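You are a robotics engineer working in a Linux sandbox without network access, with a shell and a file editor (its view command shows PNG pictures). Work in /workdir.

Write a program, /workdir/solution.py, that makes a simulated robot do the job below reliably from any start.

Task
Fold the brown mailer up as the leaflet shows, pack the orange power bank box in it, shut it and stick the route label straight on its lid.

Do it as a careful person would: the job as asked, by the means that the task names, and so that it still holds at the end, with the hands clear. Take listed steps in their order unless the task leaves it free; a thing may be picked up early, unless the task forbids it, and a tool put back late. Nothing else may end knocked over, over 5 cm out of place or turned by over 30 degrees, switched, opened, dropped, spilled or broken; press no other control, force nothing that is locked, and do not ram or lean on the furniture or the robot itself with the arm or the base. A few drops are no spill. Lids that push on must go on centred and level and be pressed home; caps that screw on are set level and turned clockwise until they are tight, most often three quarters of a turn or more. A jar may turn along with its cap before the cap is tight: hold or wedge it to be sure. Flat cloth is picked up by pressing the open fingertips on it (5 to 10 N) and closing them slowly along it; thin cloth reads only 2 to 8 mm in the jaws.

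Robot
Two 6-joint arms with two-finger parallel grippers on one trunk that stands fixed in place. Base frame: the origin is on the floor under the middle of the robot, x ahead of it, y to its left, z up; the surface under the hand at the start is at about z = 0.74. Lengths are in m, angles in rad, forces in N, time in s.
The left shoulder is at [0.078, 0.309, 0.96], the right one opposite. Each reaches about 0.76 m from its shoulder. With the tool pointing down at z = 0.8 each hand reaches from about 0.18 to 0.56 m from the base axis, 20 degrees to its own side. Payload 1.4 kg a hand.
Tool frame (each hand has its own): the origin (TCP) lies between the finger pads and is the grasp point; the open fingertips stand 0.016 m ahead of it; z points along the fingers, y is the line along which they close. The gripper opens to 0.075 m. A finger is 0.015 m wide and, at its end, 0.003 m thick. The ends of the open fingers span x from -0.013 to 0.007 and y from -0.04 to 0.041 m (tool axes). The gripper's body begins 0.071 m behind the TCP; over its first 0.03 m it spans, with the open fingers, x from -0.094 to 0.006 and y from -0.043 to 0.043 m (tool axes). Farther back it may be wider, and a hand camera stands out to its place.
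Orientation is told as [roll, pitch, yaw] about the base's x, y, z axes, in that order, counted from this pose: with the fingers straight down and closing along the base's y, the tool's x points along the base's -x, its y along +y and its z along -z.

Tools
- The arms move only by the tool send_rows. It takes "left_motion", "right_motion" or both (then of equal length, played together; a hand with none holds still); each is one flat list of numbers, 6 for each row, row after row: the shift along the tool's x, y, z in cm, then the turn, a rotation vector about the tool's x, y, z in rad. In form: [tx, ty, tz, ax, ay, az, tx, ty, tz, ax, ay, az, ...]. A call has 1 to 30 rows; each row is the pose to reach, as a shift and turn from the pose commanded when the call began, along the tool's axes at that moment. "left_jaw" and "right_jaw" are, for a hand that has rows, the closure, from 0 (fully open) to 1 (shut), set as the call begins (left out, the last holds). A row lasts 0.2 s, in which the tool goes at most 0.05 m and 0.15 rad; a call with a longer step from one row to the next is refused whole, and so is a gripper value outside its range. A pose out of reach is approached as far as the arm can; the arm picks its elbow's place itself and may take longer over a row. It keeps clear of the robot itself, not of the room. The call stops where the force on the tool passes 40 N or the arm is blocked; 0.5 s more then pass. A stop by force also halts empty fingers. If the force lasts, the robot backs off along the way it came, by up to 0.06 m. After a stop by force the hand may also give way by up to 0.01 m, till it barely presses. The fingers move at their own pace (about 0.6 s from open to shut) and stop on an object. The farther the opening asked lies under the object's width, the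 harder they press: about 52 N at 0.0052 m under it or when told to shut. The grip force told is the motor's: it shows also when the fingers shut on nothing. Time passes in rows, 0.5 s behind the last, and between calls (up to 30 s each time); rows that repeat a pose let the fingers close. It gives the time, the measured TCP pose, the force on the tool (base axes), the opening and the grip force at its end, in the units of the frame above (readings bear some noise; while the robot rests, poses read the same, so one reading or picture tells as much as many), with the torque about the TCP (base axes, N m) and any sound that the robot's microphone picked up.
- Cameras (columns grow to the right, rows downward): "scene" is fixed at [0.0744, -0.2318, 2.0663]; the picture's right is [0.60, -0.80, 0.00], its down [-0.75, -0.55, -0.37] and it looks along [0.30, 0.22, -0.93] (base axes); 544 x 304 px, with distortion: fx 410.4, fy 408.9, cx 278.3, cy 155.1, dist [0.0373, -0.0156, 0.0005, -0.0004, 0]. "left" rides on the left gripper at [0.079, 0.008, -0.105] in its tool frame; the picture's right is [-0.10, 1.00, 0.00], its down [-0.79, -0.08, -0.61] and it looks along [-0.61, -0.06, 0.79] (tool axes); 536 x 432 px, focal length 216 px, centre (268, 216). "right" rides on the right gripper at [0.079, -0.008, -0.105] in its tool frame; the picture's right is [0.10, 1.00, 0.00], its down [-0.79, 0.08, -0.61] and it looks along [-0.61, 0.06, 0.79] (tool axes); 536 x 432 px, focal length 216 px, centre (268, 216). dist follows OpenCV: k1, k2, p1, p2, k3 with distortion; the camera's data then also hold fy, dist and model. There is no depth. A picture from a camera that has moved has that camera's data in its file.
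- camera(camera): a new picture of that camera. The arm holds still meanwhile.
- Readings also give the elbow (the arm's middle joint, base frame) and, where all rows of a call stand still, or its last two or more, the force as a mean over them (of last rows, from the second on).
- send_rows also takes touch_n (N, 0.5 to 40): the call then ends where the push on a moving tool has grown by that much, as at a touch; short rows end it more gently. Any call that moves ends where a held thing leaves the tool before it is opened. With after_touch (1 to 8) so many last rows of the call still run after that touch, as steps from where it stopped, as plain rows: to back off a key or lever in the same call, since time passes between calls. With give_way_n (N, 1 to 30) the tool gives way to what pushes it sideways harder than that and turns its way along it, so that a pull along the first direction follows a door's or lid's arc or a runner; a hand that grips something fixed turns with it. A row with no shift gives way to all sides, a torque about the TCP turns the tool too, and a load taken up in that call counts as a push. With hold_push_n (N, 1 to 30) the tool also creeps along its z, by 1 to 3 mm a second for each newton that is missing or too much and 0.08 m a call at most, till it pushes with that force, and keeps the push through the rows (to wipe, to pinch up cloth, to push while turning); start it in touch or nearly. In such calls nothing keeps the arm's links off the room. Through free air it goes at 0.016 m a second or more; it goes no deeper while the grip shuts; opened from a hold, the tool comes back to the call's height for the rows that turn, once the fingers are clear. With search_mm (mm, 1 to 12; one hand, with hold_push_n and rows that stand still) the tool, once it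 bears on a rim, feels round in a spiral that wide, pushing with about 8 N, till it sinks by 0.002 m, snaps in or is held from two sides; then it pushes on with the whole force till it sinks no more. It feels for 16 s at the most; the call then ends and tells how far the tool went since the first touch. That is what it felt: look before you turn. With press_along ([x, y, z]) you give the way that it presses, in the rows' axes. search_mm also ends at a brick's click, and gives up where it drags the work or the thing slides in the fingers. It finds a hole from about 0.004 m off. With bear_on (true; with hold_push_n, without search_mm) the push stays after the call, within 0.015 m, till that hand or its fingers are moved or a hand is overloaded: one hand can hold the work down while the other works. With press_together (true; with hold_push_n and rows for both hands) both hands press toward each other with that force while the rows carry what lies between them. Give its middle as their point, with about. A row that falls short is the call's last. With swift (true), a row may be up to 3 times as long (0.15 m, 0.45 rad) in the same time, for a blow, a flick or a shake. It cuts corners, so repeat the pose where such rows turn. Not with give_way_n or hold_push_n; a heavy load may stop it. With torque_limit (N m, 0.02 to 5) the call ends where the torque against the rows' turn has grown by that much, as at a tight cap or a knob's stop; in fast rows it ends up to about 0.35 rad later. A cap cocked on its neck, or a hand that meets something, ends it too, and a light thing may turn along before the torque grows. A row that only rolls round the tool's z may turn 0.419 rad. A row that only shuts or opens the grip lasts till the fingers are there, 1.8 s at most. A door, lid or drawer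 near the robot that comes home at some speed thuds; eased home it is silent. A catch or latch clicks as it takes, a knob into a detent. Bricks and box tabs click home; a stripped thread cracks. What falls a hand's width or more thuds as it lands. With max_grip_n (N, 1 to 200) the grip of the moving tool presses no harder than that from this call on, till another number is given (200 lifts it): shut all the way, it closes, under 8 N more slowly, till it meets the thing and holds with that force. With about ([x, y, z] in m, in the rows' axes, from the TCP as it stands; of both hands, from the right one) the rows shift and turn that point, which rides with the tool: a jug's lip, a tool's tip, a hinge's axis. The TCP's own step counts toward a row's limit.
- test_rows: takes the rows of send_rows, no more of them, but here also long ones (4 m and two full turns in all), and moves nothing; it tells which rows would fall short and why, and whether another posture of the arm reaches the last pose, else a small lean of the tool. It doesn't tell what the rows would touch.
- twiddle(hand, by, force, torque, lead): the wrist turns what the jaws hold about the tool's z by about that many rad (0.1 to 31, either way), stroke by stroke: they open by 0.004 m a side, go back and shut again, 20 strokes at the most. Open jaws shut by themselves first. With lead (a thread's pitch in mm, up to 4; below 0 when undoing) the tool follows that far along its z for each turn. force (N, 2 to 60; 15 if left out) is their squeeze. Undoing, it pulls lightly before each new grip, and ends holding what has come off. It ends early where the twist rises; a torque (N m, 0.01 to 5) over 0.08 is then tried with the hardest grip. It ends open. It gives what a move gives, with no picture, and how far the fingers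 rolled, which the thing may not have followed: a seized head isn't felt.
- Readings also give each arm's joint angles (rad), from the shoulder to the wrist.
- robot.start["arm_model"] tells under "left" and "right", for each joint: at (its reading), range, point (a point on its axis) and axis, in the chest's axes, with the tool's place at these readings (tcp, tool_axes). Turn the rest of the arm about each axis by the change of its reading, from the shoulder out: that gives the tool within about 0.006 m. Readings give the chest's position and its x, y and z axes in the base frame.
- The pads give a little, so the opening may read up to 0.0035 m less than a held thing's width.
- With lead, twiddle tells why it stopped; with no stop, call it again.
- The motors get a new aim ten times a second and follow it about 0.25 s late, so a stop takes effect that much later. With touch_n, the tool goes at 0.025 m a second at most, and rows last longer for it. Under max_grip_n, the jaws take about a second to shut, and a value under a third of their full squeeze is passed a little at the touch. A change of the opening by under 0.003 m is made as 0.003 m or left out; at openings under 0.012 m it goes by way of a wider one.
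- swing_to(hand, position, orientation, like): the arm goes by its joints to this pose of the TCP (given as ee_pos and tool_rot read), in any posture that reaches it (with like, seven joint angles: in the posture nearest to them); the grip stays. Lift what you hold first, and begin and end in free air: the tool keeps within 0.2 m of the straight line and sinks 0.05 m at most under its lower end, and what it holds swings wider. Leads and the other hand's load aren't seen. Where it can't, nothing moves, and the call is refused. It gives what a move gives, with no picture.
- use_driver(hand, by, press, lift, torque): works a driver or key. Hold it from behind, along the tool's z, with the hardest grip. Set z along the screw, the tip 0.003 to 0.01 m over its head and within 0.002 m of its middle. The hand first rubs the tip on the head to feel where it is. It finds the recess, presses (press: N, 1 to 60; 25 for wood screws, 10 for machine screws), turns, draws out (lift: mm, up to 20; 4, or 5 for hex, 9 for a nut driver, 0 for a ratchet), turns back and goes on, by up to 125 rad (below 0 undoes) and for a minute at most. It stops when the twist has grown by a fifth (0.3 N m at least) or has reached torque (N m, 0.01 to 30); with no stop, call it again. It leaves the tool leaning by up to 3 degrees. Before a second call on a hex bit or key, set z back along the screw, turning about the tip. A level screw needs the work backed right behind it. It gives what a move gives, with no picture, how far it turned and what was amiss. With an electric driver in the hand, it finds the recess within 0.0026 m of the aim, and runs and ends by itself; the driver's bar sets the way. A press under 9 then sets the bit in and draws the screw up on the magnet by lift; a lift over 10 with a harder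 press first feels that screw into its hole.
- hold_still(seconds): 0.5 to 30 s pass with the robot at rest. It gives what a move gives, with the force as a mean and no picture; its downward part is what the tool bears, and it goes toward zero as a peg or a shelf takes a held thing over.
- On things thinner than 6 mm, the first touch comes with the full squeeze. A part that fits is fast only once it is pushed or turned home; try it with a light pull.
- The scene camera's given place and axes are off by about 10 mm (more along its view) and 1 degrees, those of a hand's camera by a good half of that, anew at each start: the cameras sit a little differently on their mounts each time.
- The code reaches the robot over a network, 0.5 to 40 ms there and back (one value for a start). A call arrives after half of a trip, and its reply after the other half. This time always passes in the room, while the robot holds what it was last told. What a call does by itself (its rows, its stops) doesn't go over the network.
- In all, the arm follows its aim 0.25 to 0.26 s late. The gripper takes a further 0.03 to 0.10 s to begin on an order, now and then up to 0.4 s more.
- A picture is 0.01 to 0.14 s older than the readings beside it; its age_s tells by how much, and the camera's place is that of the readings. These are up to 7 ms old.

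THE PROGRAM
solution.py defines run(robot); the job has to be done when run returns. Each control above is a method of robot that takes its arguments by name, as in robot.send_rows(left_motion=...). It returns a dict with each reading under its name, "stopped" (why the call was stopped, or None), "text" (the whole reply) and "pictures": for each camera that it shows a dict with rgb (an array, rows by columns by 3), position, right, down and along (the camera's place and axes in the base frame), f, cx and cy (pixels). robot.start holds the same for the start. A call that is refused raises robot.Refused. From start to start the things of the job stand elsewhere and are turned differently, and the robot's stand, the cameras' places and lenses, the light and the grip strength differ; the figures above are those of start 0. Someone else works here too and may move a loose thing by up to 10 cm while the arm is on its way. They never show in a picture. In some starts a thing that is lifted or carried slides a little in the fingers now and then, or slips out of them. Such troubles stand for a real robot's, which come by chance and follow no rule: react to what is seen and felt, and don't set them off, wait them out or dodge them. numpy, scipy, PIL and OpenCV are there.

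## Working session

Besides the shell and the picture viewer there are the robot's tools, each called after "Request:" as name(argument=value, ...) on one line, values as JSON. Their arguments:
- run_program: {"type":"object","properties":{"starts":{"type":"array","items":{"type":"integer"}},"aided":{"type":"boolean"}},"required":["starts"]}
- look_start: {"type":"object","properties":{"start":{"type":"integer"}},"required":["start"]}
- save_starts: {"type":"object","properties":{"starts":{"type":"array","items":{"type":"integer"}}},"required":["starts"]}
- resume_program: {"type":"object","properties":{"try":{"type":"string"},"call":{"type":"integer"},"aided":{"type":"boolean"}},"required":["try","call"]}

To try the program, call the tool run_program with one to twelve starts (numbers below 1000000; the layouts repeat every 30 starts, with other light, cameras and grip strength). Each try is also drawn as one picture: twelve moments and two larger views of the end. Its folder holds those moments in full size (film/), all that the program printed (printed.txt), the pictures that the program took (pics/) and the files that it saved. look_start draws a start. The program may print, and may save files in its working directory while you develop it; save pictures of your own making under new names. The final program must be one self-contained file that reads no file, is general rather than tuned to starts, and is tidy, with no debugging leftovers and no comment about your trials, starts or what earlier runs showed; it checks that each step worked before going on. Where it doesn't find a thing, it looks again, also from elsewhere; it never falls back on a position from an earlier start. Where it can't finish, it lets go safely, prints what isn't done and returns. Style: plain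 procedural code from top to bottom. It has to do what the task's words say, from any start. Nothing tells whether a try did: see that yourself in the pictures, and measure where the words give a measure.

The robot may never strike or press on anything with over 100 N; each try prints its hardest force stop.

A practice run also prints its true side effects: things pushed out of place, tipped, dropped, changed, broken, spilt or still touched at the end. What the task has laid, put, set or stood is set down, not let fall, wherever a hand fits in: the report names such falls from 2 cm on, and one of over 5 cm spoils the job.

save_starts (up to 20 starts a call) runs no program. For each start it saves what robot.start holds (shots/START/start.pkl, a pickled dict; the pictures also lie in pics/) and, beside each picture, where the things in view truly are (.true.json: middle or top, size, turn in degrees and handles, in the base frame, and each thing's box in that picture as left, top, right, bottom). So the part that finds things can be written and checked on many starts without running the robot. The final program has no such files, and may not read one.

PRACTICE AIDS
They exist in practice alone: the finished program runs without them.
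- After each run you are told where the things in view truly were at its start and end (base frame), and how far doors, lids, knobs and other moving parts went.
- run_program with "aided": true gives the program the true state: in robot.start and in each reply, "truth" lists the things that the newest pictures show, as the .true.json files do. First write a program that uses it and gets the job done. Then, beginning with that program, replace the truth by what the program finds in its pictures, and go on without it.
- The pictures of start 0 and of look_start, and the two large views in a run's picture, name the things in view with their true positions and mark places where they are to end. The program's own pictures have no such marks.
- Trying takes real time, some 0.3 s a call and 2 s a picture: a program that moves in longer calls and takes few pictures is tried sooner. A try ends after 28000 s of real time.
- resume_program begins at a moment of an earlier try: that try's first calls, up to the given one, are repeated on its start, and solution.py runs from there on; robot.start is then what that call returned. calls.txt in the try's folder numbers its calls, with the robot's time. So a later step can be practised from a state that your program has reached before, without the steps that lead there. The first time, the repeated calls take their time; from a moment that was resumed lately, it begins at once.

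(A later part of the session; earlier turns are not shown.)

```bash
cd /workdir; cat src/a_geometry.py src/b_arm.py
```

```text
"""Fold the mailer, pack the power bank in it, shut it and stick the label on its lid.

Lengths are in mm and forces in N. Joint angles are in rad, all other angles in degrees.
"""
from types import SimpleNamespace

import cv2
import numpy as np
from scipy.ndimage import map_coordinates
from scipy.optimize import least_squares
from scipy.spatial.transform import Rotation

HANDS = ('left', 'right')
OTHER = {'left': 'right', 'right': 'left'}
TABLE = 740.0
X, Y, Z = np.eye(3)

# What the program knows about the robot and the room; run() fills it in.
S = SimpleNamespace()


class Failed(Exception):
    """A step did not work."""


# ---------------------------------------------------------------- geometry

def cos(degrees):
    return np.cos(np.radians(degrees))


def sin(degrees):
    return np.sin(np.radians(degrees))


def unit(v):
    return np.asarray(v, float) / np.linalg.norm(v, axis=-1, keepdims=True)


def wrap(degrees, period=360):
    return (degrees + period / 2) % period - period / 2


def from_rotvec(v):
    return Rotation.from_rotvec(v).as_matrix()


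def to_rotvec(R):
    return Rotation.from_matrix(R).as_rotvec()


def spin(axis, radians):
    """Rotation matrices about a unit axis, for one angle or many."""
    K = np.array([[0, -axis[2], axis[1]], [axis[2], 0, -axis[0]], [-axis[1], axis[0], 0]])
    a = np.asarray(radians, float)[..., None, None]
    return np.eye(3) + np.sin(a) * K + (1 - np.cos(a)) * (K @ K)


def turn(axis, degrees):
    return spin(axis, np.radians(degrees))


def pose(p, R=np.eye(3)):
    p = np.asarray(p, float)
    T = np.zeros(np.broadcast_shapes(p.shape[:-1], R.shape[:-2]) + (4, 4))
    T[..., :3, :3], T[..., :3, 3], T[..., 3, 3] = R, p, 1
    return T


def on_table(x, y, yaw):
    return pose([x, y, TABLE], turn(Z, yaw))


def yaw_of(T):
    return np.degrees(np.arctan2(T[1, 0], T[0, 0]))


def inverse(T):
    return np.linalg.inv(T)


def apply(T, points):
    return np.asarray(points, float) @ np.swapaxes(T[..., :3, :3], -1, -2) + (
        T[..., None, :3, 3] if np.ndim(points) > 1 else T[..., :3, 3])


def nudged(T, twist):
    """T shifted and turned about its own origin, along the base axes."""
    return pose(T[:3, 3] + twist[:3], from_rotvec(twist[3:]) @ T[:3, :3])


def difference(A, B):
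    """The twist that nudges B into A."""
    return np.r_[A[:3, 3] - B[:3, 3], to_rotvec(A[:3, :3] @ B[:3, :3].T)]


def pointing(fingers, camera_side):
    """Tool axes from the way the fingers point and the side that the camera is on."""
    z = unit(fingers)
    y = unit(np.cross(z, camera_side))
    return np.array([np.cross(y, z), y, z]).T


# ---------------------------------------------------------------- the mailer's shape
# Mailer frame: origin under the middle of its base, x to its right, y toward the lid.
# A name ending in + or - is the panel on the +x or -x side.

CARD = 3.0


def both_sides(half):
    return half + [(-x, y) for x, y in reversed(half) if x]


def list_panels():
    """Each panel: its parent, a point on its crease, the way it points when flat, its outline."""
    panels = {
        'base': (None, (0, 0), (0, 1), both_sides([(88.2, -51.5), (88.2, 51.5)])),
        'front': ('base', (0, -51.5), (0, -1),
                  both_sides([(0, -100.5), (7.5, -103.5), (11, -111.2), (85, -111.2), (85, -51.5)])),
        'back': ('base', (0, 51.5), (0, 1), both_sides([(85, 51.5), (85, 110.5)])),
        'lid': ('back', (0, 110.5), (0, 1), both_sides([(76.8, 110.5), (76.8, 210.2)])),
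        'tuck': ('lid', (0, 210.2), (0, 1),
                 both_sides([(72.3, 210.2), (72.3, 243), (69.5, 253), (61.5, 261), (50, 264.3)])),
    }
    ear = [(85, 54.8), (128, 54.8), (132.3, 59), (132.3, 93.5), (107.5, 108), (85, 108.8)]
    for mark, s in (('+', 1), ('-', -1)):
        for name, parent, crease, outline in (
                ('front ear', 'front', (85, -81.8), [(x, -y) for x, y in reversed(ear)]),
                ('back ear', 'back', (85, 81.8), ear),
                ('outer', 'base', (88.2, 0), [(88.2, -53.3), (147.2, -53.3), (147.2, 53.3), (88.2, 53.3)]),
                ('top', 'outer' + mark, (147.2, 0), [(147.2, -49.3), (154, -49.3), (154, 49.3), (147.2, 49.3)]),
                ('inner', 'top' + mark, (154, 0), [(154, -49), (210.8, -46.3), (210.8, -10), (213.8, -8),
                                                   (213.8, 8), (210.8, 10), (210.8, 46.3), (154, 49)]),
                ('wing', 'lid', (76.8, 171), [(76.8, 112.5), (85, 114.5), (94.5, 118.8), (103, 124.8), (112, 134),
                                              (120, 145), (126.7, 156), (126.7, 186.5), (76.8, 204.2)])):
            panels[name + mark] = (parent, (s * crease[0], crease[1]), (s, 0), [(s * x, y) for x, y in outline[::s]])
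    return panels


PANELS = list_panels()
NAMES = list(PANELS)
CREASE = {name: np.array([*panel[1], CARD / 2]) for name, panel in PANELS.items()}
OUTWARD = {name: np.array([*panel[2], 0.0]) for name, panel in PANELS.items()}


def panel_poses(folds, frame=np.eye(4)):
    """For each panel the transform from the flat blank to where it is, given the creases' angles."""
    poses = {'base': frame}
    for name in NAMES[1:]:
        R = turn(np.cross(OUTWARD[name], Z), folds[name])
        poses[name] = poses[PANELS[name][0]] @ pose(CREASE[name] - R @ CREASE[name], R)
    return poses


def panel_blocks(folds, frame):
    """The mailer as thin blocks, each a pose and half sizes."""
    blocks = []
    for name, T in panel_poses(folds, frame).items():
        low, high = np.min(PANELS[name][3], 0), np.max(PANELS[name][3], 0)
        blocks.append((T @ pose([*(low + high) / 2, CARD / 2]), np.array([*(high - low) / 2, CARD / 2])))
    return blocks


# ---------------------------------------------------------------- the arms

SIDE = {'left': -1, 'right': 1}
JOINTS = [0, 1, 3, 4, 5, 6]
LOW = np.array([-2.58, -1.53, 0.04, -1.53, 0.04, -2.05])
HIGH = np.array([3.01, 2.05, 2.85, 1.53, 3.10, 2.05])
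LINKS = np.array([(20, 0, 0), (0, 0, 264), (-60, 0, 245), (0, 0, 74), (0, 0, 0), (44, 0, 166.3)])
STIFFNESS = np.array([80, 80, 80, 10, 10, 10]) * 1e3       # of the motors, N mm / rad
SAG = np.array([0, 1.3, 1.3, 10, 8, 10]) * 1e-6            # of the gears behind them, rad / (N mm)
BACKLASH = np.array([3, 1, 1, 1.5, 2, 1.5]) * 1e-3
FRICTION = np.array([9, 24, 18, 21, 20, 17]) * 1e-3        # how far a moving joint trails its aim
DOWN = np.diag([-1.0, 1.0, -1.0])
TIP = np.array([0, 0, 16.0])
OPEN = 75.0


def chain(hand, q):
    """The tool's pose, the joints' axes and a point on each, for one posture or many."""
    s = SIDE[hand]
    q = np.asarray(q, float) - [0, 0, 0, 0, np.pi / 2, 0]
    R, p = np.eye(3), np.broadcast_to([60.0, -300 * s, 960], q.shape[:-1] + (3,))
    axes, points = [], []
    for j, axis in enumerate((s * Z, Y, Y, Y, s * X, s * Z)):
        R = R @ spin(axis, q[..., j])
        axes.append(R @ axis)
        points.append(p)
        p = p + R @ LINKS[j]
    return pose(p, R), np.stack(axes, -2), np.stack(points, -2)


def forward(hand, q):
    return chain(hand, q)[0]


def posture(hand, T):
    """Joint angles for tool poses; NaN where the arm is too short."""
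    s = SIDE[hand]
    wrist = T[..., :3, 3] - T[..., :3, :3] @ LINKS[5] - [60, -300 * s, 960]
    yaw = np.arctan2(wrist[..., 1], wrist[..., 0])
    R = spin(Z, -yaw) @ T[..., :3, :3]
    pitch = np.arctan2(R[..., 0, 2], R[..., 2, 2]) % (2 * np.pi)
    out = np.hypot(wrist[..., 0], wrist[..., 1]) - LINKS[0, 0] - LINKS[3, 2] * np.sin(pitch)
    up = wrist[..., 2] - LINKS[3, 2] * np.cos(pitch)
    upper, fore = np.linalg.norm(LINKS[1:3], axis=1)
    with np.errstate(invalid='ignore'):
        bend = np.arccos((out ** 2 + up ** 2 - upper ** 2 - fore ** 2) / (2 * upper * fore))
    shoulder = np.arctan2(out, up) - np.arctan2(fore * np.sin(bend), upper + fore * np.cos(bend))
    elbow = bend + np.arctan2(-LINKS[2, 0], LINKS[2, 2])
    return np.stack([s * yaw, shoulder, elbow, pitch - shoulder - elbow,
                     np.pi / 2 - s * np.arcsin(np.clip(R[..., 1, 2], -1, 1)),
                     s * np.arctan2(R[..., 1, 0], R[..., 1, 1])], -1)


def joint_margin(q):
    """How far postures keep from the joints' ends, in rad; below 0 if out of reach."""
    return np.nan_to_num(np.minimum(q - LOW, HIGH - q), nan=-1).min(-1)


def load_torques(axes, points, place, force):
    return (axes * np.cross(place[..., None, :] - points, np.asarray(force, float)[..., None, :])).sum(-1)


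def weight_torques(hand, q):
    T, axes, points = chain(hand, q)
    total = 0
    for weight, last_joint, place in ((11.8, 1, (points[..., 1, :] + points[..., 2, :]) / 2),
                                      (9.8, 2, (points[..., 2, :] + points[..., 3, :]) / 2),
                                      (4.9, 4, points[..., 4, :]), (7.8, 5, apply(T, [-35, 0, -100]))):
        total = total + load_torques(axes, points, place, -weight * Z) * (np.arange(6) <= last_joint)
    return total


def misreading(hand, q):
    """True joint angles less the motors' readings."""
    return S.arm[hand].zero + S.arm[hand].sag * weight_torques(hand, q)


def tool_pose(hand):
    """Where the tool truly is."""
    arm = S.arm[hand]
    lag = arm.aim + arm.lead - arm.read
    strain = np.sign(lag) * BACKLASH + SAG * STIFFNESS * (lag - np.clip(lag, -FRICTION, FRICTION))
    return forward(hand, arm.read + misreading(hand, arm.read) - strain)


# ---------------------------------------------------------------- keeping clear

FINGER_BALLS = np.array([(0, 2, 11, 5.5), (-2, 3, -4, 8), (-14, 3, -6, 7), (-3, 5, -24, 11), (-26, 5, -24, 11),
                         (-4, 10, -45, 13), (-30, 10, -45, 13), (-56, 10, -48, 12), (-85, 10, -57, 12)], float)
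PALM_BALLS = np.array([(x, y, -80, 19) for x in (-12, -46, -80) for y in (-25, 0, 25)] + [
    (-44, 0, -112, 34), (-44, 0, -145, 34), (-44, 0, -172, 38), (79, 0, -105, 18), (45, 0, -118, 13),
    (15, 0, -115, 13)], float)

TRUNK = [(pose([0, 0, 600]), np.array([168, 480, 262])), (pose([-50, 0, 1000]), np.array([110, 130, 400])),
         (pose([60, 300, 900]), np.array([66, 66, 110])), (pose([60, -300, 900]), np.array([66, 66, 110]))]


def arm_balls(hand, q, gap):
    """Centres and radii of balls that cover fingers, palm, camera and arm. The two fingertips come first."""
    T, axes, points = chain(hand, q)
    fingers = [(x, s * (y + gap / 2), z, r) for x, y, z, r in FINGER_BALLS for s in (1, -1)]
    balls = np.vstack([fingers, PALM_BALLS])
    elbow, wrist = points[..., 2:3, :], points[..., 3:4, :]
    forearm = elbow + (wrist - elbow) * np.linspace(0, 1, 6)[:, None]
    motor = points[..., 4:5, :] + SIDE[hand] * axes[..., 4:5, :] * np.array([[-70], [39]])
    return np.concatenate([apply(T, balls[:, :3]), motor, forearm], -2), np.r_[balls[:, 3], 40, 29, [38] * 6]


def gap_to_blocks(balls, blocks):
    """For each posture, the least distance from the balls to any of the blocks."""
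    centres, radii = balls
    least = np.full(centres.shape[:-2], 1e3)
    for T, half in blocks:
        beyond = np.abs((centres - T[:3, 3]) @ T[:3, :3]) - half
        distance = np.linalg.norm(np.maximum(beyond, 0), axis=-1) + np.minimum(beyond.max(-1), 0)
        least = np.minimum(least, (distance - radii).min(-1))
    return least


def gap_to_balls(balls, others):
    distance = np.linalg.norm(balls[0][..., :, None, :] - others[0][..., None, :, :], axis=-1)
    return (distance - balls[1][:, None] - others[1]).min((-1, -2))


def gap_to_table(balls):
    return (balls[0][..., 2] - balls[1]).min(-1) - TABLE


def gap_to_trunk(balls):
    return gap_to_blocks(balls, TRUNK)
```

```bash
cd /workdir; cat src/c_motion.py src/d_vision.py
```

```text
# ---------------------------------------------------------------- moving

def way(p, R, tip=TIP, push=(0, 0, 0)):
    """A waypoint: the tool's point `tip` lies at p, its axes are R, and it bears on things with `push`."""
    return SimpleNamespace(p=np.array(p, float), R=R, tip=np.array(tip, float), push=np.array(push, float))


def placed(frame, ways):
    """Waypoints given in a frame, in the base frame."""
    R = frame[:3, :3]
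    return [way(apply(frame, w.p), R @ w.R, w.tip, R @ w.push) for w in ways]


def pose_of(w):
    return pose(w.p - w.R @ w.tip, w.R)


def take_readings(reply):
    for hand in HANDS:
        arm = S.arm[hand]
        R = Rotation.from_euler('xyz', reply[hand + '_tool_rot']).as_matrix() @ DOWN
        arm.read = posture(hand, pose(np.array(reply[hand + '_ee_pos']) * 1e3, R))
        if not np.abs(arm.read - np.array(reply[hand + '_joint angles'])[JOINTS]).max() < 0.004:
            arm.read = np.array(reply[hand + '_joint angles'])[JOINTS]
        arm.gap = reply[hand + '_finger_gap'] * 1e3
    S.text = reply['text']


def restart_from_readings(hand, command=None):
    """Plan on from where the arm is; `command` is the pose that it was last told, if not that same one."""
    arm = S.arm[hand]
    arm.command = forward(hand, arm.read) if command is None else command
    arm.aim, arm.lead = arm.read, np.nan_to_num(posture(hand, arm.command) - arm.read)
    arm.q, arm.push = arm.read + misreading(hand, arm.read), np.zeros(3)


def send(aims, jaws=None, **options):
    """Run the motors through lists of aims, leading each joint by the lag that its friction causes."""
    poses = {hand: [S.arm[hand].command] for hand in aims}
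    for k in range(len(next(iter(aims.values())))):
        steps = {}
        for hand in aims:
            arm, change = S.arm[hand], aims[hand][k] - S.arm[hand].aim
            arm.lead = np.where(np.abs(change) > 3e-4, np.sign(change) * (arm.friction + BACKLASH), arm.lead)
            arm.aim = aims[hand][k]
            steps[hand] = difference(forward(hand, np.clip(arm.aim + arm.lead, LOW, HIGH)), poses[hand][-1])
        rows = 1 + int(max(max(np.linalg.norm(d[:3]) / 48, np.linalg.norm(d[3:]) / 0.145) for d in steps.values()))
        for hand, step in steps.items():
            poses[hand] += [nudged(poses[hand][-1], step * (i + 1) / rows) for i in range(rows)]
    for first in range(1, len(poses[hand]), 30):
        for hand in aims:
            batch = inverse(S.arm[hand].command) @ np.array(poses[hand][first:first + 30])
            S.arm[hand].command = poses[hand][first:first + 30][-1]
            options[hand + '_motion'] = np.c_[batch[:, :3, 3] / 10, to_rotvec(batch[:, :3, :3])].ravel().tolist()
            if hand in (jaws or {}):
                options[hand + '_jaw'] = float(1 - jaws[hand] / OPEN)
        reply = S.robot.send_rows(**options)
        take_readings(reply)
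        if reply['stopped'] or 'out of reach' in reply['text']:
            for hand in aims:
                restart_from_readings(hand)
                S.arm[hand].lost = True
            raise Failed(reply['stopped'] or 'the arm fell short of a pose')


def motor_aims(hand, q, tip=TIP, push=(0, 0, 0)):
    """What the motors must read for the arm to take postures and push there."""
    T, axes, points = chain(hand, q)
    return q - misreading(hand, q) + load_torques(axes, points, apply(T, tip), push) * (1 / STIFFNESS + SAG)


def move(ways, speed=100, jaws=None, **options):
    """Move one or both hands in straight lines through lists of waypoints; speed is in mm a second."""
    aims = {hand: [] for hand in ways}
    state = {hand: (S.arm[hand].q, S.arm[hand].push) for hand in ways}
    for i in range(max(map(len, ways.values()))):
        legs, rows = {}, 1
        for hand in ways:
            w, (q, push) = ways[hand][min(i, len(ways[hand]) - 1)], state[hand]
            begin = forward(hand, q) @ pose(w.tip)
            step = difference(pose(w.p, w.R), begin)
            legs[hand] = (w, begin, step, push)
            rows = max(rows, np.linalg.norm(step[:3]) / (0.2 * speed), np.linalg.norm(step[3:]) / 0.08,
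                       np.linalg.norm(w.push - push) / 4)
        shares = np.linspace(0, 1, int(np.ceil(rows - 1e-3)) + 1)[1:]
        for hand, (w, begin, step, push) in legs.items():
            q = posture(hand, np.array([nudged(begin, step * t) for t in shares]) @ pose(-w.tip))
            if joint_margin(q).min() < -0.03:
                raise Failed(f'the {hand} hand cannot reach {np.round(w.p)}')
            aims[hand] += list(motor_aims(hand, q, w.tip, push + (w.push - push) * shares[:, None]))
            state[hand] = (q[-1], w.push)
    for hand in ways:
        S.arm[hand].q, S.arm[hand].push = state[hand]
    send(aims, jaws, **options)


def set_jaws(hand, gap, force=None):
    options = {} if force is None else {'max_grip_n': force}
    send({hand: [S.arm[hand].aim]}, {hand: gap}, **options)


def wait(seconds):
    take_readings(S.robot.hold_still(seconds=seconds))


def settle(hand, tolerance=1.0):
    """In free air, take out what the arm still lacks to its aim."""
    arm = S.arm[hand]
    for _ in range(3):
        lacking = arm.aim - arm.read
        if np.linalg.norm(apply(forward(hand, arm.aim), TIP) - apply(forward(hand, arm.read), TIP)) < tolerance:
            return
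        onward = lacking * arm.lead > 0
        back = np.where(np.abs(lacking) > 0.003, lacking - (arm.lead + lacking), arm.lead)
        arm.lead = np.where(onward, arm.lead + lacking, back)
        send({hand: [arm.aim]})


def clearance(hand, q, gap, blocks, other=None):
    """How far postures keep from the table, the trunk, the other arm and the blocks."""
    balls = arm_balls(hand, q, gap)
    other = other or arm_balls(OTHER[hand], S.arm[OTHER[hand]].q, S.arm[OTHER[hand]].gap)
    return np.minimum.reduce([gap_to_table(balls), gap_to_trunk(balls) - 10, gap_to_balls(balls, other),
                              gap_to_blocks(balls, blocks)])


def joint_path(hand, corners):
    """Postures along straight lines in joint space, a row's worth apart."""
    path = []
    for a, b in zip(corners, corners[1:]):
        probe = forward(hand, np.linspace(a, b, 9))
        length = np.linalg.norm(np.diff(probe[:, :3, 3], axis=0), axis=1).sum()
        rows = int(max(length / 38, np.linalg.norm(b - a) / 0.13)) + 1
        path += list(np.linspace(a, b, rows + 1)[1:])


def free_path(hand, goal, gap, blocks):
    """A path in joint space that keeps 25 mm clear, or as far as its two ends do."""
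    begin = S.arm[hand].q
    ends = clearance(hand, np.array([begin, goal]), gap, blocks)
    random = np.random.default_rng(0)

    def raised(q, spread):
        T = forward(hand, q)
        shift = -T[:3, 2] * random.uniform(0, 90) + Z * random.uniform(0, 1.5 * spread)
        return posture(hand, nudged(T, np.r_[shift + random.normal(0, spread / 3, 3), random.normal(0, spread / 500, 3)]))

    for attempt in range(600):
        spread = min(40 + 2 * attempt, 200)
        middle = [[], [raised((begin + goal) / 2, spread)], [raised(begin, spread), raised(goal, spread)],
                  [raised(q, spread) for q in (begin, (begin + goal) / 2, goal)]][attempt and 1 + attempt % 3]
        if middle and joint_margin(np.array(middle)).min() < 0.03:
            continue
        path = joint_path(hand, [begin, *middle, goal])
        fine = np.linspace(np.vstack([begin, path[:-1]]), path, 3, axis=1)[:, 1:].reshape(-1, 6)
        count = np.arange(len(fine))
        needed = np.minimum(25, np.minimum(ends[0] - 2 + 2 * count, ends[1] - 2 + 2 * count[::-1]))
        if (clearance(hand, fine, gap, blocks) >= needed).all():
            return path
    raise Failed(f'the {hand} hand has no free way')


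def travel(hand, goal, gap=None):
    """Bring a hand through free air to a posture, and its jaws to an opening."""
    arm = S.arm[hand]
    if joint_margin(goal) < -0.03:
        raise Failed(f'the {hand} hand cannot reach its goal')
    path = free_path(hand, goal, max(arm.gap, gap or 0), obstacles() + panel_blocks(S.folds, S.box))
    arm.q, arm.push = goal, np.zeros(3)
    send({hand: list(motor_aims(hand, np.vstack([path, goal])))}, None if gap is None else {hand: gap})
    if arm.lost:
        command_anew(hand)


def command_anew(hand):
    """After a call that was cut short, make sure of the commanded pose again by naming one."""
    T = forward(hand, S.arm[hand].aim)
    take_readings(S.robot.swing_to(hand=hand, position=(T[:3, 3] / 1e3).tolist(), orientation=Rotation.from_matrix(
        T[:3, :3] @ DOWN).as_euler('xyz').tolist(), like=np.insert(S.arm[hand].aim, 2, 0).tolist()))
    restart_from_readings(hand, T)
    S.arm[hand].lost = False


def parking(hand):
    return posture(hand, pose([230, -470 * SIDE[hand], 990], pointing(-Z, [-1, SIDE[hand] * 0.6, 0])))


def park(hand, gap=None):
    if np.abs(S.arm[hand].q - parking(hand)).max() > 0.15:
        travel(hand, parking(hand), gap)


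def obstacles():
    return [block for block in (S.feeder, S.bank, S.leaflet) if block is not None]


# ---------------------------------------------------------------- seeing the mailer

def list_edges():
    """Points along the panels' edges on the flat blank, their outward normals and their panels."""
    points, normals, owners = [], [], []
    for index, name in enumerate(NAMES):
        outline = np.array(PANELS[name][3], float)
        for a, b in zip(outline, np.roll(outline, -1, 0)):
            length = np.linalg.norm(b - a)
            if length > 7.5:
                for t in np.linspace(3 / length, 1 - 3 / length, int(length / 4)):
                    points.append([*(a + (b - a) * t), CARD / 2])
                    normals.append([(b - a)[1] / length, (a - b)[0] / length, 0])
                    owners.append(index)
    return np.array(points), np.array(normals), np.array(owners)


def draw_blank():
    """A map of the flat blank, a pixel a millimetre, that tells the panel at each place."""
    plan = np.full((560, 560), -1, np.int16)
    for index, name in enumerate(NAMES):
        cv2.fillPoly(plan, [np.round((np.array(PANELS[name][3]) + 279.5) * 16).astype(np.int32)], index, shift=4)
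    return plan


def list_carriers():
    """carriers[i, j] tells whether the crease of panel j moves panel i."""
    carriers = np.eye(len(NAMES), dtype=bool)
    for i, name in enumerate(NAMES[1:], 1):
        carriers[i] |= carriers[NAMES.index(PANELS[name][0])]
    return carriers


EDGE_POINTS, EDGE_NORMALS, EDGE_OWNERS = list_edges()
PLAN = draw_blank()
CARRIERS = list_carriers()


def lens_pose(picture):
    u, _, vt = np.linalg.svd(np.array([picture['right'], picture['down'], picture['along']]).T)
    return pose(np.array(picture['position']) * 1e3, u @ vt)


def view_of(picture, camera, T):
    return SimpleNamespace(camera=camera, T=T, rgb=np.asarray(picture['rgb'], np.float32),
                           focal=np.array([picture['f'], picture.get('fy', picture['f'])]),
                           centre=np.array([picture['cx'], picture['cy']]) - 0.5,
                           dist=np.array(picture.get('dist', [0.0] * 5)))


def look(camera):
    """Take a picture; it comes with the best guess of where the camera was."""
    picture = S.robot.camera(camera=camera)['pictures'][camera]
    return view_of(picture, camera, S.scene if camera == 'scene' else tool_pose(camera) @ S.arm[camera].mount)


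def project(view, points):
    """Pixels and depths of points."""
    local = (points - view.T[:3, 3]) @ view.T[:3, :3]
    depth = np.maximum(local[..., 2], 1)
    x, y = np.clip(local[..., 0] / depth, -3, 3), np.clip(local[..., 1] / depth, -3, 3)
    k1, k2, p1, p2, k3 = view.dist
    r = np.minimum(x * x + y * y, 1)
    grow = 1 + r * (k1 + r * (k2 + r * k3))
    bent = [x * grow + 2 * p1 * x * y + p2 * (r + 2 * x * x), y * grow + p1 * (r + 2 * y * y) + 2 * p2 * x * y]
    return np.stack(bent, -1) * view.focal + view.centre, local[..., 2]


def sample(image, pixels):
    """Values at pixels, in between them too; 0 outside the picture."""
    where = [pixels[..., 1], pixels[..., 0]]
    if image.ndim == 2:
        return map_coordinates(image, where, order=1)
    return np.stack([map_coordinates(image[..., k], where, order=1) for k in range(image.shape[2])], -1)


def is_card(rgb):
    r, g, b = np.moveaxis(rgb + 1, -1, 0)
    return (r > 1.08 * g) & (r < 1.62 * g) & (g > 1.33 * b) & (r > 58)


def is_table(rgb):
    r, g, b = np.moveaxis(rgb + 1, -1, 0)
    return (g > 1.35 * r) & (b > 1.2 * r) & (b < 1.45 * g) & (g > 22)


def first_hits(poses, eye, points):
    """Along rays from the eye through points: the first panel met (or -1), and how far away it is."""
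    rays = unit(points - eye)
    local = inverse(poses)
    origins = local[:, :3, :3] @ eye + local[:, :3, 3]
    directions = rays @ np.swapaxes(local[:, :3, :3], 1, 2)
    reach = (CARD / 2 - origins[:, 2:]) / (directions[..., 2] + 1e-9)
    places = np.clip(origins[:, None, :2] + directions[..., :2] * reach[..., None] + 280, 0, 559).astype(int)
    reach[(PLAN[places[..., 1], places[..., 0]] != np.arange(len(poses))[:, None]) | (reach < 0)] = np.inf
    return np.where(np.isfinite(reach.min(0)), reach.argmin(0), -1), reach.min(0)


def visible_edges(view, box, folds):
    """The edge points that a view shows: place, panel, pixel, outward direction in the picture, and what is behind."""
    poses = np.array(list(panel_poses(folds, box).values()))
    eye, R = view.T[:3, 3], poses[EDGE_OWNERS, :3, :3]
    points = np.einsum('nij,nj->ni', R, EDGE_POINTS) + poses[EDGE_OWNERS, :3, 3]
    normals, faces = np.einsum('nij,nj->ni', R, EDGE_NORMALS), R[:, :, 2]
    facing = ((eye - points) * faces).sum(1)
    points = points - faces * (np.sign(facing * ((eye - points) * normals).sum(1)) * CARD / 2)[:, None]
    across = unit(np.cross(np.cross(normals, faces), points - eye))
    across *= np.sign((across * normals).sum(1))[:, None]
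    pixels, depth = project(view, points)
    distance = np.linalg.norm(points - eye, axis=1)
    _, nearest = first_hits(poses, eye, points)
    behind, beyond = first_hits(poses, eye, points + across * np.maximum(4, 3 * depth / view.focal[0])[:, None])
    along = unit(project(view, points + np.cross(normals, faces))[0] - pixels + 1e-9)
    outward = along[:, ::-1] * [1, -1]
    outward *= np.sign((outward * (project(view, points + across)[0] - pixels)).sum(1))[:, None]
    size = np.array(view.rgb.shape[1::-1])
    keep = (depth > 30) & (nearest > distance - 8) & (pixels > 2).all(1) & (pixels < size - 3).all(1)
    keep &= (behind < 0) | (beyond > distance + 10)
    return SimpleNamespace(points=points[keep], owners=EDGE_OWNERS[keep], pixels=pixels[keep],
                           outward=outward[keep], clear=behind[keep] < 0)


def measure_edges(view, edges, reach):
    """How far outward of each edge point, in pixels, the picture goes from card to table; and where it does."""
    offsets = np.arange(-reach - 3, reach + 3.01, 0.5)
    colours = sample(view.rgb, edges.pixels[:, None] + edges.outward[:, None] * offsets[:, None])
    warmth = colours[..., 0] - 0.8 * colours[..., 1]
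    step = warmth[:, 4:-8] - warmth[:, 8:-4]
    fitting = is_card(colours[:, :-12]) & is_table(colours[:, 12:]) & edges.clear[:, None]
    k = (step * fitting / (1 + (offsets[6:-6] / reach) ** 2))[:, 1:-1].argmax(1) + 1
    n = np.arange(len(k))
    a, b, c = step[n, k - 1], step[n, k], step[n, k + 1]
    return offsets[k + 6] + 0.25 * np.clip((a - c) / np.minimum(a - 2 * b + c, -1e-6), -2, 2), fitting[n, k] & (b > 8)


def edge_rates(view, edges, box, folds):
    """How the edges move outward in the picture with the camera's twist, the mailer's twist and its creases."""
    here = edges.points
    gradient = np.stack([((project(view, here + 0.1 * axis)[0] - edges.pixels) * edges.outward).sum(1) / 0.1
                         for axis in (X, Y, Z)], -1)
    camera = -np.c_[gradient, np.cross(here - view.T[:3, 3], gradient)]
    whole = np.c_[gradient, np.cross(here - box[:3, 3], gradient)]
    creases = [np.cross(here - apply(T, CREASE[name]), gradient) @ T[:3, :3] @ np.cross(OUTWARD[name], Z)
               for name, T in panel_poses(folds, box).items()]
    return camera, np.c_[whole, (np.radians(creases).T * CARRIERS[edges.owners])[:, 1:]]


def spreads(mm, degrees):
    return np.maximum(np.r_[np.broadcast_to(mm, 3), np.radians(np.broadcast_to(degrees, 3))], 1e-5)


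def fit_mailer(views, box, folds, box_spread, fold_spread, camera_spread, reaches=(12, 8, 6, 4, 3, 3)):
    """Fit the mailer's pose, its creases and the cameras' poses to the edges in some views.

    The spreads say how far each may be from what is given. The views' poses are changed in place.
    """
    spread = np.r_[box_spread, [fold_spread.get(name, 0.3) for name in NAMES[1:]], np.tile(camera_spread, len(views))]
    shared, guesses, x = 5 + len(NAMES), [view.T for view in views], np.zeros(len(spread))
    fit = SimpleNamespace(box=box, folds=dict(folds))
    for reach in reaches:
        rates, misses, owners, expected = [], [], [], []
        for i, view in enumerate(views):
            edges = visible_edges(view, fit.box, fit.folds)
            miss, found = measure_edges(view, edges, reach)
            rate = np.zeros((len(miss), len(x)))
            rate[:, shared + 6 * i:shared + 6 * i + 6], rate[:, :shared] = edge_rates(view, edges, fit.box, fit.folds)
            rates.append(rate[found])
            misses.append(miss[found])
            owners.append(edges.owners[found])
        J, miss, step = np.vstack(rates), np.concatenate(misses), np.zeros(len(x))
        for scale in (reach / 2, reach / 3, reach / 5, reach / 6):
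            weight = 0.5 / (1 + ((miss - J @ step) / scale) ** 2) / max(1, reach / 4) ** 2
            information = (J.T * weight) @ J + np.diag(spread ** -2.0)
            step = np.linalg.solve(information, J.T @ (weight * miss) - x / spread ** 2)
        x += step
        fit.box = nudged(box, x[:6])
        fit.folds = {name: folds[name] + change for name, change in zip(NAMES[1:], x[6:])}
        for i, view in enumerate(views):
            view.T = nudged(guesses[i], x[shared + 6 * i:shared + 6 * i + 6])
    good = np.abs(miss - J @ step) < 0.8
    fit.count, fit.share = good.sum(), good.sum() / max(len(good), 1)
    fit.counts = dict(zip(NAMES, np.bincount(np.concatenate(owners)[good], minlength=len(NAMES))))
    fit.covariance = np.linalg.inv(information)
    return fit


def search_mailer(view, box, folds, shifts, yaws):
    """Of all these shifts over the table and turns of the mailer, the one that best matches its outline."""
    blur = max(1.0, 0.4 * np.diff(shifts[:2])[0] * view.focal[0] / np.linalg.norm(view.T[:3, 3] - box[:3, 3]))
    card, table = (cv2.GaussianBlur(mask.astype(np.float32), (0, 0), blur) for mask in (is_card(view.rgb), is_table(view.rgb)))
    grid = np.stack(np.meshgrid(shifts, shifts, [0]), -1).reshape(-1, 1, 3)
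    best = (-1, box)
    for yaw in yaws:
        turned = nudged(box, np.r_[0, 0, 0, Z * np.radians(yaw)])
        edges = visible_edges(view, turned, folds)
        pick = np.flatnonzero(edges.clear)[::3]
        pixels, margin = project(view, edges.points[pick] + grid)[0], edges.outward[pick] * (1 + 1.5 * blur)
        score = (sample(card, pixels - margin) * (sample(table, pixels + margin) + 0.3 - 0.3 * sample(card, pixels + margin))).sum(1)
        if score.max() > best[0]:
            best = (score.max(), nudged(turned, np.r_[grid[score.argmax(), 0], 0, 0, 0]))
    return best[1], best[0]
```

```bash
cd /workdir; cat src/e_calibrate.py harness.py t4.py dry.py solution.py
```

```text
# ---------------------------------------------------------------- calibrating the arms on the flat blank

FINGERTIPS = np.array([[5.5, -39.4, 16], [5.5, 39.4, 16]])     # the corners that the hand's camera sees
ZERO_SPREAD = np.array([8, 18, 18, 40, 35, 35]) * 1e-3


def wake_up(robot):
    S.robot, S.arm = robot, {}
    S.scene = lens_pose(robot.start['pictures']['scene'])
    S.box, S.folds = pose([0, 0, -1e4]), {name: 0.0 for name in NAMES[1:]}
    S.feeder = S.bank = S.leaflet = None
    for hand in HANDS:
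        S.arm[hand] = SimpleNamespace(zero=np.zeros(6), sag=SAG, friction=FRICTION, lost=False)
    take_readings(robot.start)
    for hand in HANDS:
        arm = S.arm[hand]
        arm.mount = arm.given_mount = inverse(forward(hand, arm.read)) @ lens_pose(robot.start['pictures'][hand])
        restart_from_readings(hand)
        arm.lost = True


def viewing_postures(hand, count):
    """Postures, as unlike as may be, from which the hand's camera sees much of the blank."""
    random = np.random.default_rng(1)
    n = 3000
    tilt, bearing, roll = 45 * np.sqrt(random.random(n)), random.uniform(0, 360, n), random.uniform(0, 360, n)
    R = turn(Z, bearing) @ turn(Y, tilt) @ turn(Z, roll) @ DOWN
    middle = apply(S.box, [0, 50, 0])
    T = pose(middle + random.uniform([-220, -250, 95], [120, 250, 190], (n, 3)), R)
    q = posture(hand, T)
    camera = T @ S.arm[hand].mount
    usable = joint_margin(q) > 0.15
    usable &= (unit(middle - camera[:, :3, 3]) * (camera[:, :3, :3] @ unit([0, -0.3, 1]))).sum(1) > cos(27)
    q = q[usable]
    q = q[clearance(hand, q, OPEN, obstacles()) > 35]
    if len(q) < count:
        raise Failed(f'the {hand} hand cannot look at the blank')
    scaled, chosen = q * [1.5, 0.7, 0.7, 1, 1.5, 1], [q[:, 5].argmin()]
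    while len(chosen) < count:
        chosen.append(np.linalg.norm(scaled[:, None] - scaled[chosen], axis=2).min(1).argmax())
    return sorted(q[chosen], key=lambda p: p[5])


def find_fingertips(views):
    """The pixels of the open fingertips: the ends of what never shows card in the hand's pictures."""
    warmth = np.max([cv2.GaussianBlur(view.rgb[..., 0] - view.rgb[..., 2], (0, 0), 0.7) for view in views], 0)
    guesses = project(SimpleNamespace(**{**vars(views[0]), 'T': S.arm[views[0].camera].mount}), FINGERTIPS)[0]
    tips = []
    for guess in guesses:
        grid = guess + np.stack(np.meshgrid(np.arange(-40, 40, 0.25), np.arange(-35, 45, 0.25)), -1)
        patch = sample(warmth, grid)
        _, parts = cv2.connectedComponents((patch < 0.55 * np.percentile(patch, 70) + 5).astype(np.uint8))
        finger = parts == np.bincount(parts[-1], weights=parts[-1] > 0).argmax()
        rows, columns = np.nonzero(finger)
        end = rows < rows.min() + 8
        if rows.min() == 0 or not 8 < end.sum() / 4 < 80:
            return None
        tips.append([grid[0, 0, 0] + columns[end].mean() / 4, grid[rows.min(), 0, 1]])
    return np.array(tips)


def solve_calibration(sightings, tips, blank):
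    """Find the joints' zeros, the cameras' mounts and the blank's pose that explain all the sightings."""
    def unpack(x):
        for hand, part in zip(HANDS, x[3:].reshape(2, -1)):
            arm = S.arm[hand]
            arm.zero, arm.sag = part[:6] * ZERO_SPREAD, SAG * (1 + 0.3 * part[6:12])
            arm.mount = nudged(arm.given_mount, part[12:] * spreads(7, 1.3))
        return on_table(*(blank[:2, 3] + 25 * x[:2]), yaw_of(blank) + 1.5 * x[2])

    def misses(x):
        box, parts = unpack(x), [x]
        for hand in HANDS:
            own = [s for s in sightings if s.view.camera == hand]
            if own:
                read = np.array([s.read for s in own])
                tools = forward(hand, read + misreading(hand, read) - BACKLASH * np.array([s.heading for s in own]))
                cameras = blank @ inverse(box) @ tools @ S.arm[hand].mount
                parts += [s.whiten @ difference(camera, s.view.T) for s, camera in zip(own, cameras)]
            if tips.get(hand) is not None:
                lens = SimpleNamespace(**{**vars(own[0].view), 'T': S.arm[hand].mount})
                parts.append((project(lens, FINGERTIPS)[0] - tips[hand]).ravel() * 1.5)
        return np.concatenate(parts)

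    result = least_squares(misses, np.zeros(39), loss='soft_l1', f_scale=2, max_nfev=12)
    return unpack(result.x), np.sqrt(np.mean(result.fun ** 2))


def sight_blank(hand, blank):
    """Where the hand's camera is, told by the blank's outline; None if that is not plain to see."""
    view = look(hand)
    found, _ = search_mailer(view, S.box, S.folds, np.arange(-64, 65, 8), (-8, -4, 0, 4, 8))
    view.T = blank @ inverse(found) @ view.T
    fit = fit_mailer([view], blank, S.folds, spreads(0, 0), {}, spreads(25, 7), (20, 14, 10, 6, 4, 3, 3))
    if fit.count < 70 or fit.share < 0.85:
        return None
    covariance = fit.covariance[-6:, -6:] + np.diag(spreads(0.7, 0.15) ** 2)
    arm = S.arm[hand]
    return SimpleNamespace(view=view, read=arm.read, heading=np.sign(arm.lead), lag=arm.aim + arm.lead - arm.read,
                           whiten=np.linalg.inv(np.linalg.cholesky(covariance)))


def calibrate():
    blank, sightings, tips = S.box, [], {}
    for hand in HANDS:
        for q in viewing_postures(hand, 10):
            travel(hand, q, OPEN)
            sighting = sight_blank(hand, blank)
            if sighting:
                sightings.append(sighting)
                if len(sightings) % 3 == 1:
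                    S.box, _ = solve_calibration(sightings, tips, blank)
        own = [s for s in sightings if s.view.camera == hand]
        tips[hand] = find_fingertips([s.view for s in own]) if len(own) > 4 else None
        park(hand)
    S.box, misfit = solve_calibration(sightings, tips, blank)
    return sightings, tips, misfit


"""dev only: truth helpers, snapshots for resume, dry run"""
import pickle,glob,copy,sys,time
import core
from core import *
np.set_printoptions(precision=1,suppress=True,linewidth=200)
TN={'front':'front wall','back':'back wall','lid':'lid','tuck':'tuck flap'}
for m,s in (('+','right '),('-','left ')):
    for a,b in (('front ear','front ear'),('back ear','back ear'),('outer','outer wall'),('top','wall top'),('inner','inner wall'),('wing','lid wing')): TN[a+m]=s+b
class Spy:
    def __init__(s,rb): s.rb=rb; s.start=rb.start; s.Refused=rb.Refused; s.n=0; s.truth={}; s.fresh=set(); s.pics=[]; s.snaps={}; s.take(rb.start); s.t=0
    def take(s,r):
        if r.get('truth'): s.fresh={t['name'] for t in r['truth']}
        for t in r.get('truth',[]): s.truth[t['name']]=t
        s.t=r.get('t',getattr(s,'t',0))
    def __getattr__(s,name):
        def f(**k):
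            r=getattr(s.rb,name)(**k); s.n+=name!='test_rows'; s.take(r)
            for l in r.get('text','').split('\n'):
                if 'sound' in l or 'heard' in l: print('   ',s.n,l)
            if name=='camera':
                c=k['camera']; p=dict(r['pictures'][c]); s.pics.append(dict(n=s.n,camera=c,picture=p,T=S.scene if c=='scene' else tool_pose(c)@S.arm[c].mount,truth=copy.deepcopy(s.truth),fresh=set(s.fresh),box=S.box,folds=dict(S.folds),arm=copy.deepcopy(S.arm)))
            return r
        return f
def begin(robot,res=None):
    spy=Spy(robot)
    if not res: wake_up(spy); return spy
    d=pickle.load(open(glob.glob(f'/workdir/runs/{res[0]}*/snaps.pkl')[0],'rb'))[res[1]]
    vars(S).update(d['S']); S.robot=spy; spy.n=res[1]; spy.truth={**d['truth'],**spy.truth}; return spy
def snap(tag=''):
    r=S.robot; r.snaps[r.n]=copy.deepcopy(dict(S={k:v for k,v in vars(S).items() if k!='robot'},truth=r.truth)); print('== snap',r.n,tag,'t=%.0f'%r.t,flush=True); save()
def save(): pickle.dump(S.robot.snaps,open('snaps.pkl','wb')); pickle.dump(S.robot.pics,open('pics.pkl','wb'))
def true_box(T=None):
    t=(T or S.robot.truth)['brown mailer']; return on_table(*np.array(t['centre'][:2])*1e3,t['yaw'])
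def true_folds(T=None): T=T or S.robot.truth; return {k:T.get('brown mailer '+TN[k],{}).get('now',0.) for k in NAMES[1:]}
def block(t,size): return pose(np.array(t['centre'])*1e3,turn(Z,t['yaw'])),np.array(size)/2
def true_room():
    T=S.robot.truth; S.leaflet=(pose([800,100,840]),np.array([160,450,110]))
    if 'orange power bank box' in T: S.bank=block(T['orange power bank box'],(110,50,30))
    if 'route label' in T:
        t=T['route label']; S.feeder=(on_table(*np.array(t['centre'][:2])*1e3,t['yaw'])@pose([0,32,38]),np.array([62,75,38]))
def sync(): S.box=true_box()@getattr(S,'bias',np.eye(4)); S.folds=true_folds()
def show(tag,h=None,tip=TIP):
    r=S.robot; t=r.truth['brown mailer']; b=(inverse(S.box)@[*np.array(t['centre'])*1e3,1])[:3]-[0,0,1.5]
    f=' '.join(f"{''.join(w[0] for w in k.split()) if ' ' in k else k[:2].rstrip('+-')}{k[-1] if k[-1] in '+-' else ''}={v:.0f}"+('' if 'brown mailer '+TN[k] in r.fresh else '?') for k,v in true_folds().items() if abs(v)>1.5)
    print(r.n,tag,'' if h is None else np.round(apply(inverse(S.box)@tool_pose(h),tip)).astype(int),f,'| box',np.round(b).astype(int),'%.0f'%wrap(t['yaw']-yaw_of(S.box)),t['tilt'] or '',flush=True)
def guarded(f):
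    def run(robot):
        try: f(robot)
        except Failed as e:
            import traceback; print('FAILED',[(x.name,x.lineno) for x in traceback.extract_tb(e.__traceback__)][1:4],e)
        finally: save()
    return run
from harness import *
import core
ims=[]
for n in (22,15,20):
    d=max(pickle.load(open(f'runs/034_start{n}/snaps.pkl','rb')).items())[1]; vars(S).update(d['S']); sg,tips=pickle.load(open(f'runs/034_start{n}/cal.pkl','rb'))
    blank=pickle.load(open(f'runs/034_start{n}/pics.pkl','rb'))[1]['box']; tb=true_box(d['truth'])
    for tp in (tips,{}):
        box,mis=solve_calibration(sg,tp,blank); print(n,'%.2f'%mis,difference(box,tb)*[1,1,1,57,57,57])
        for h in HANDS:
            a=S.arm[h]; lens=SimpleNamespace(**{**vars(sg[0].view),'T':a.mount}); print('  ',h,a.zero*1e3,a.sag[1:]/SAG[1:],difference(a.mount,a.given_mount)*[1,1,1,57,57,57],(project(lens,FINGERTIPS)[0]-tips[h]).ravel())
    E=np.array([difference(blank@inverse(box)@forward(s.view.camera,s.read+misreading(s.view.camera,s.read)-BACKLASH*s.heading)@S.arm[s.view.camera].mount,s.view.T)*[1,1,1,57,57,57] for s in sg]); print('   rms',E.std(0),'max',np.abs(E).max(0))
    for h in HANDS:
        w=np.max([s.view.rgb[...,0]-s.view.rgb[...,2] for s in sg if s.view.camera==h],0); im=cv2.cvtColor(cv2.resize(np.clip(w*2,0,255).astype('u1')[150:260,170:370],None,fx=2,fy=2),cv2.COLOR_GRAY2BGR)
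        for t in tips[h]: cv2.circle(im,(int((t[0]-170+.5)*2),int((t[1]-150+.5)*2)),2,(0,0,255),-1)
        ims.append(im)
cv2.imwrite('tmp/a.png',np.vstack([np.hstack(ims[0::2]),np.hstack(ims[1::2])]))
import sys,os,pickle,json,runpy,glob,traceback
import harness
from harness import *
class Mock:
    class Refused(Exception): pass
    def __init__(s,n,res=None):
        st=pickle.load(open(f'/workdir/shots/{n}/start.pkl','rb')); st['truth']=json.load(open(f'/workdir/shots/{n}/pics/000_scene.true.json'))['things']
        s.start=st; s.r=dict(st); s.r['text']=''; s.t=0; s.seen={0}; s.gap={h:75 for h in HANDS}
        s.T={h:pose(np.array(st[h+'_ee_pos'])*1e3,Rotation.from_euler('xyz',st[h+'_tool_rot']).as_matrix()@DOWN) for h in HANDS}
        if res:
            d=pickle.load(open(glob.glob(f'/workdir/runs/{res[0]}*/snaps.pkl')[0],'rb'))[int(res[1])]; s.r['truth']=list(d['truth'].values())
            s.T={h:d['S']['arm'][h].command for h in HANDS}; s.gap={h:d['S']['arm'][h].gap for h in HANDS}
            for h in HANDS: s.set(h,s.T[h])
            s.start=dict(s.r)
    def warn(s,t):
        l=str([f.lineno for f in traceback.extract_stack() if 'solution' in f.filename or f.filename.endswith('ops.py')])
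        if l not in s.seen: s.seen.add(l); so.write('!! '+l+t+'\n')
    def set(s,h,T):
        s.T[h]=T; q=posture(h,T); o=OTHER[h]
        if joint_margin(q)<-.006: s.warn(f'range {h} {np.round(q,2).tolist()}'); return
        b=arm_balls(h,q,s.gap[h]); g=gap_to_trunk(b); d=gap_to_balls(b,arm_balls(o,posture(o,s.T[o]),s.gap[o]))
        if g<0 or d<0: s.warn(f'{h} trunk {g:.0f} hands {d:.0f}')
        if hasattr(S,'arm') and h in S.arm and hasattr(S.arm[h],'aim') and s.last: T=forward(h,S.arm[h].aim); q=S.arm[h].aim
        s.r[h+'_ee_pos']=list(T[:3,3]/1e3); s.r[h+'_tool_rot']=list(Rotation.from_matrix(T[:3,:3]@DOWN).as_euler('xyz')); s.r[h+'_joint angles']=list(np.insert(q,2,0)); s.r[h+'_finger_gap']=max(s.gap[h],2)/1e3
    last=False
    def swing_to(s,hand,position,orientation,like=None): s.set(hand,pose(np.array(position)*1e3,Rotation.from_euler('xyz',orientation).as_matrix()@DOWN)); return s.out(2)
    def out(s,t): s.t+=t; s.r['t']=s.t; return dict(s.r)
    def send_rows(s,**k):
        T0=dict(s.T); R={h:np.reshape(k[h+'_motion'],(-1,6)) for h in HANDS if h+'_motion' in k}; n=len(next(iter(R.values())))
        for h in R: s.gap[h]=(1-k[h+'_jaw'])*75 if h+'_jaw' in k else s.gap[h]
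        for i in range(n):
            s.last=i==n-1
            for h in R: s.set(h,T0[h]@pose(R[h][i,:3]*10,from_rotvec(R[h][i,3:])))
        return s.out(n*.2+.5)
    def hold_still(s,seconds): return s.out(seconds)
    def camera(s,camera): return dict(s.r)
so=sys.stdout
if __name__=='__main__':
    os.makedirs('tmp/dry',exist_ok=True); m=Mock(int(sys.argv[1]),sys.argv[2:]); os.chdir('tmp/dry'); S.dry=True
    class Q:
        def write(s,t):
            if 'FAILED' in t: s.on=1
            if getattr(s,'on',0): so.write(t)
        def flush(s): pass
    if not os.environ.get('V'): sys.stdout=Q()
    runpy.run_path('/workdir/solution.py')['run'](m)
    so.write(f'dry end t={m.t:.0f}\n')
import sys; sys.path.insert(0,'/workdir')
from harness import *
@guarded
def run(robot):
    begin(robot); true_room()
    for h in HANDS: park(h,OPEN)
    v=look('scene'); true_room(); b,_=search_mailer(v,on_table(420,80,0),S.folds,np.arange(-270,271,15),np.arange(0,360,6))
    S.box=fit_mailer([v],b,S.folds,spreads([30,30,0],[0,0,10]),{},spreads([1,1,15],.01),(5,4,3,3)).box
    sg,tips,mis=calibrate(); pickle.dump((sg,tips),open('cal.pkl','wb'))
    print(len(sg),{h:None if t is None else t.ravel() for h,t in tips.items()},'%.2f'%mis,difference(S.box,true_box())*[1,1,1,57,57,57])
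    snap('calibrated')
```

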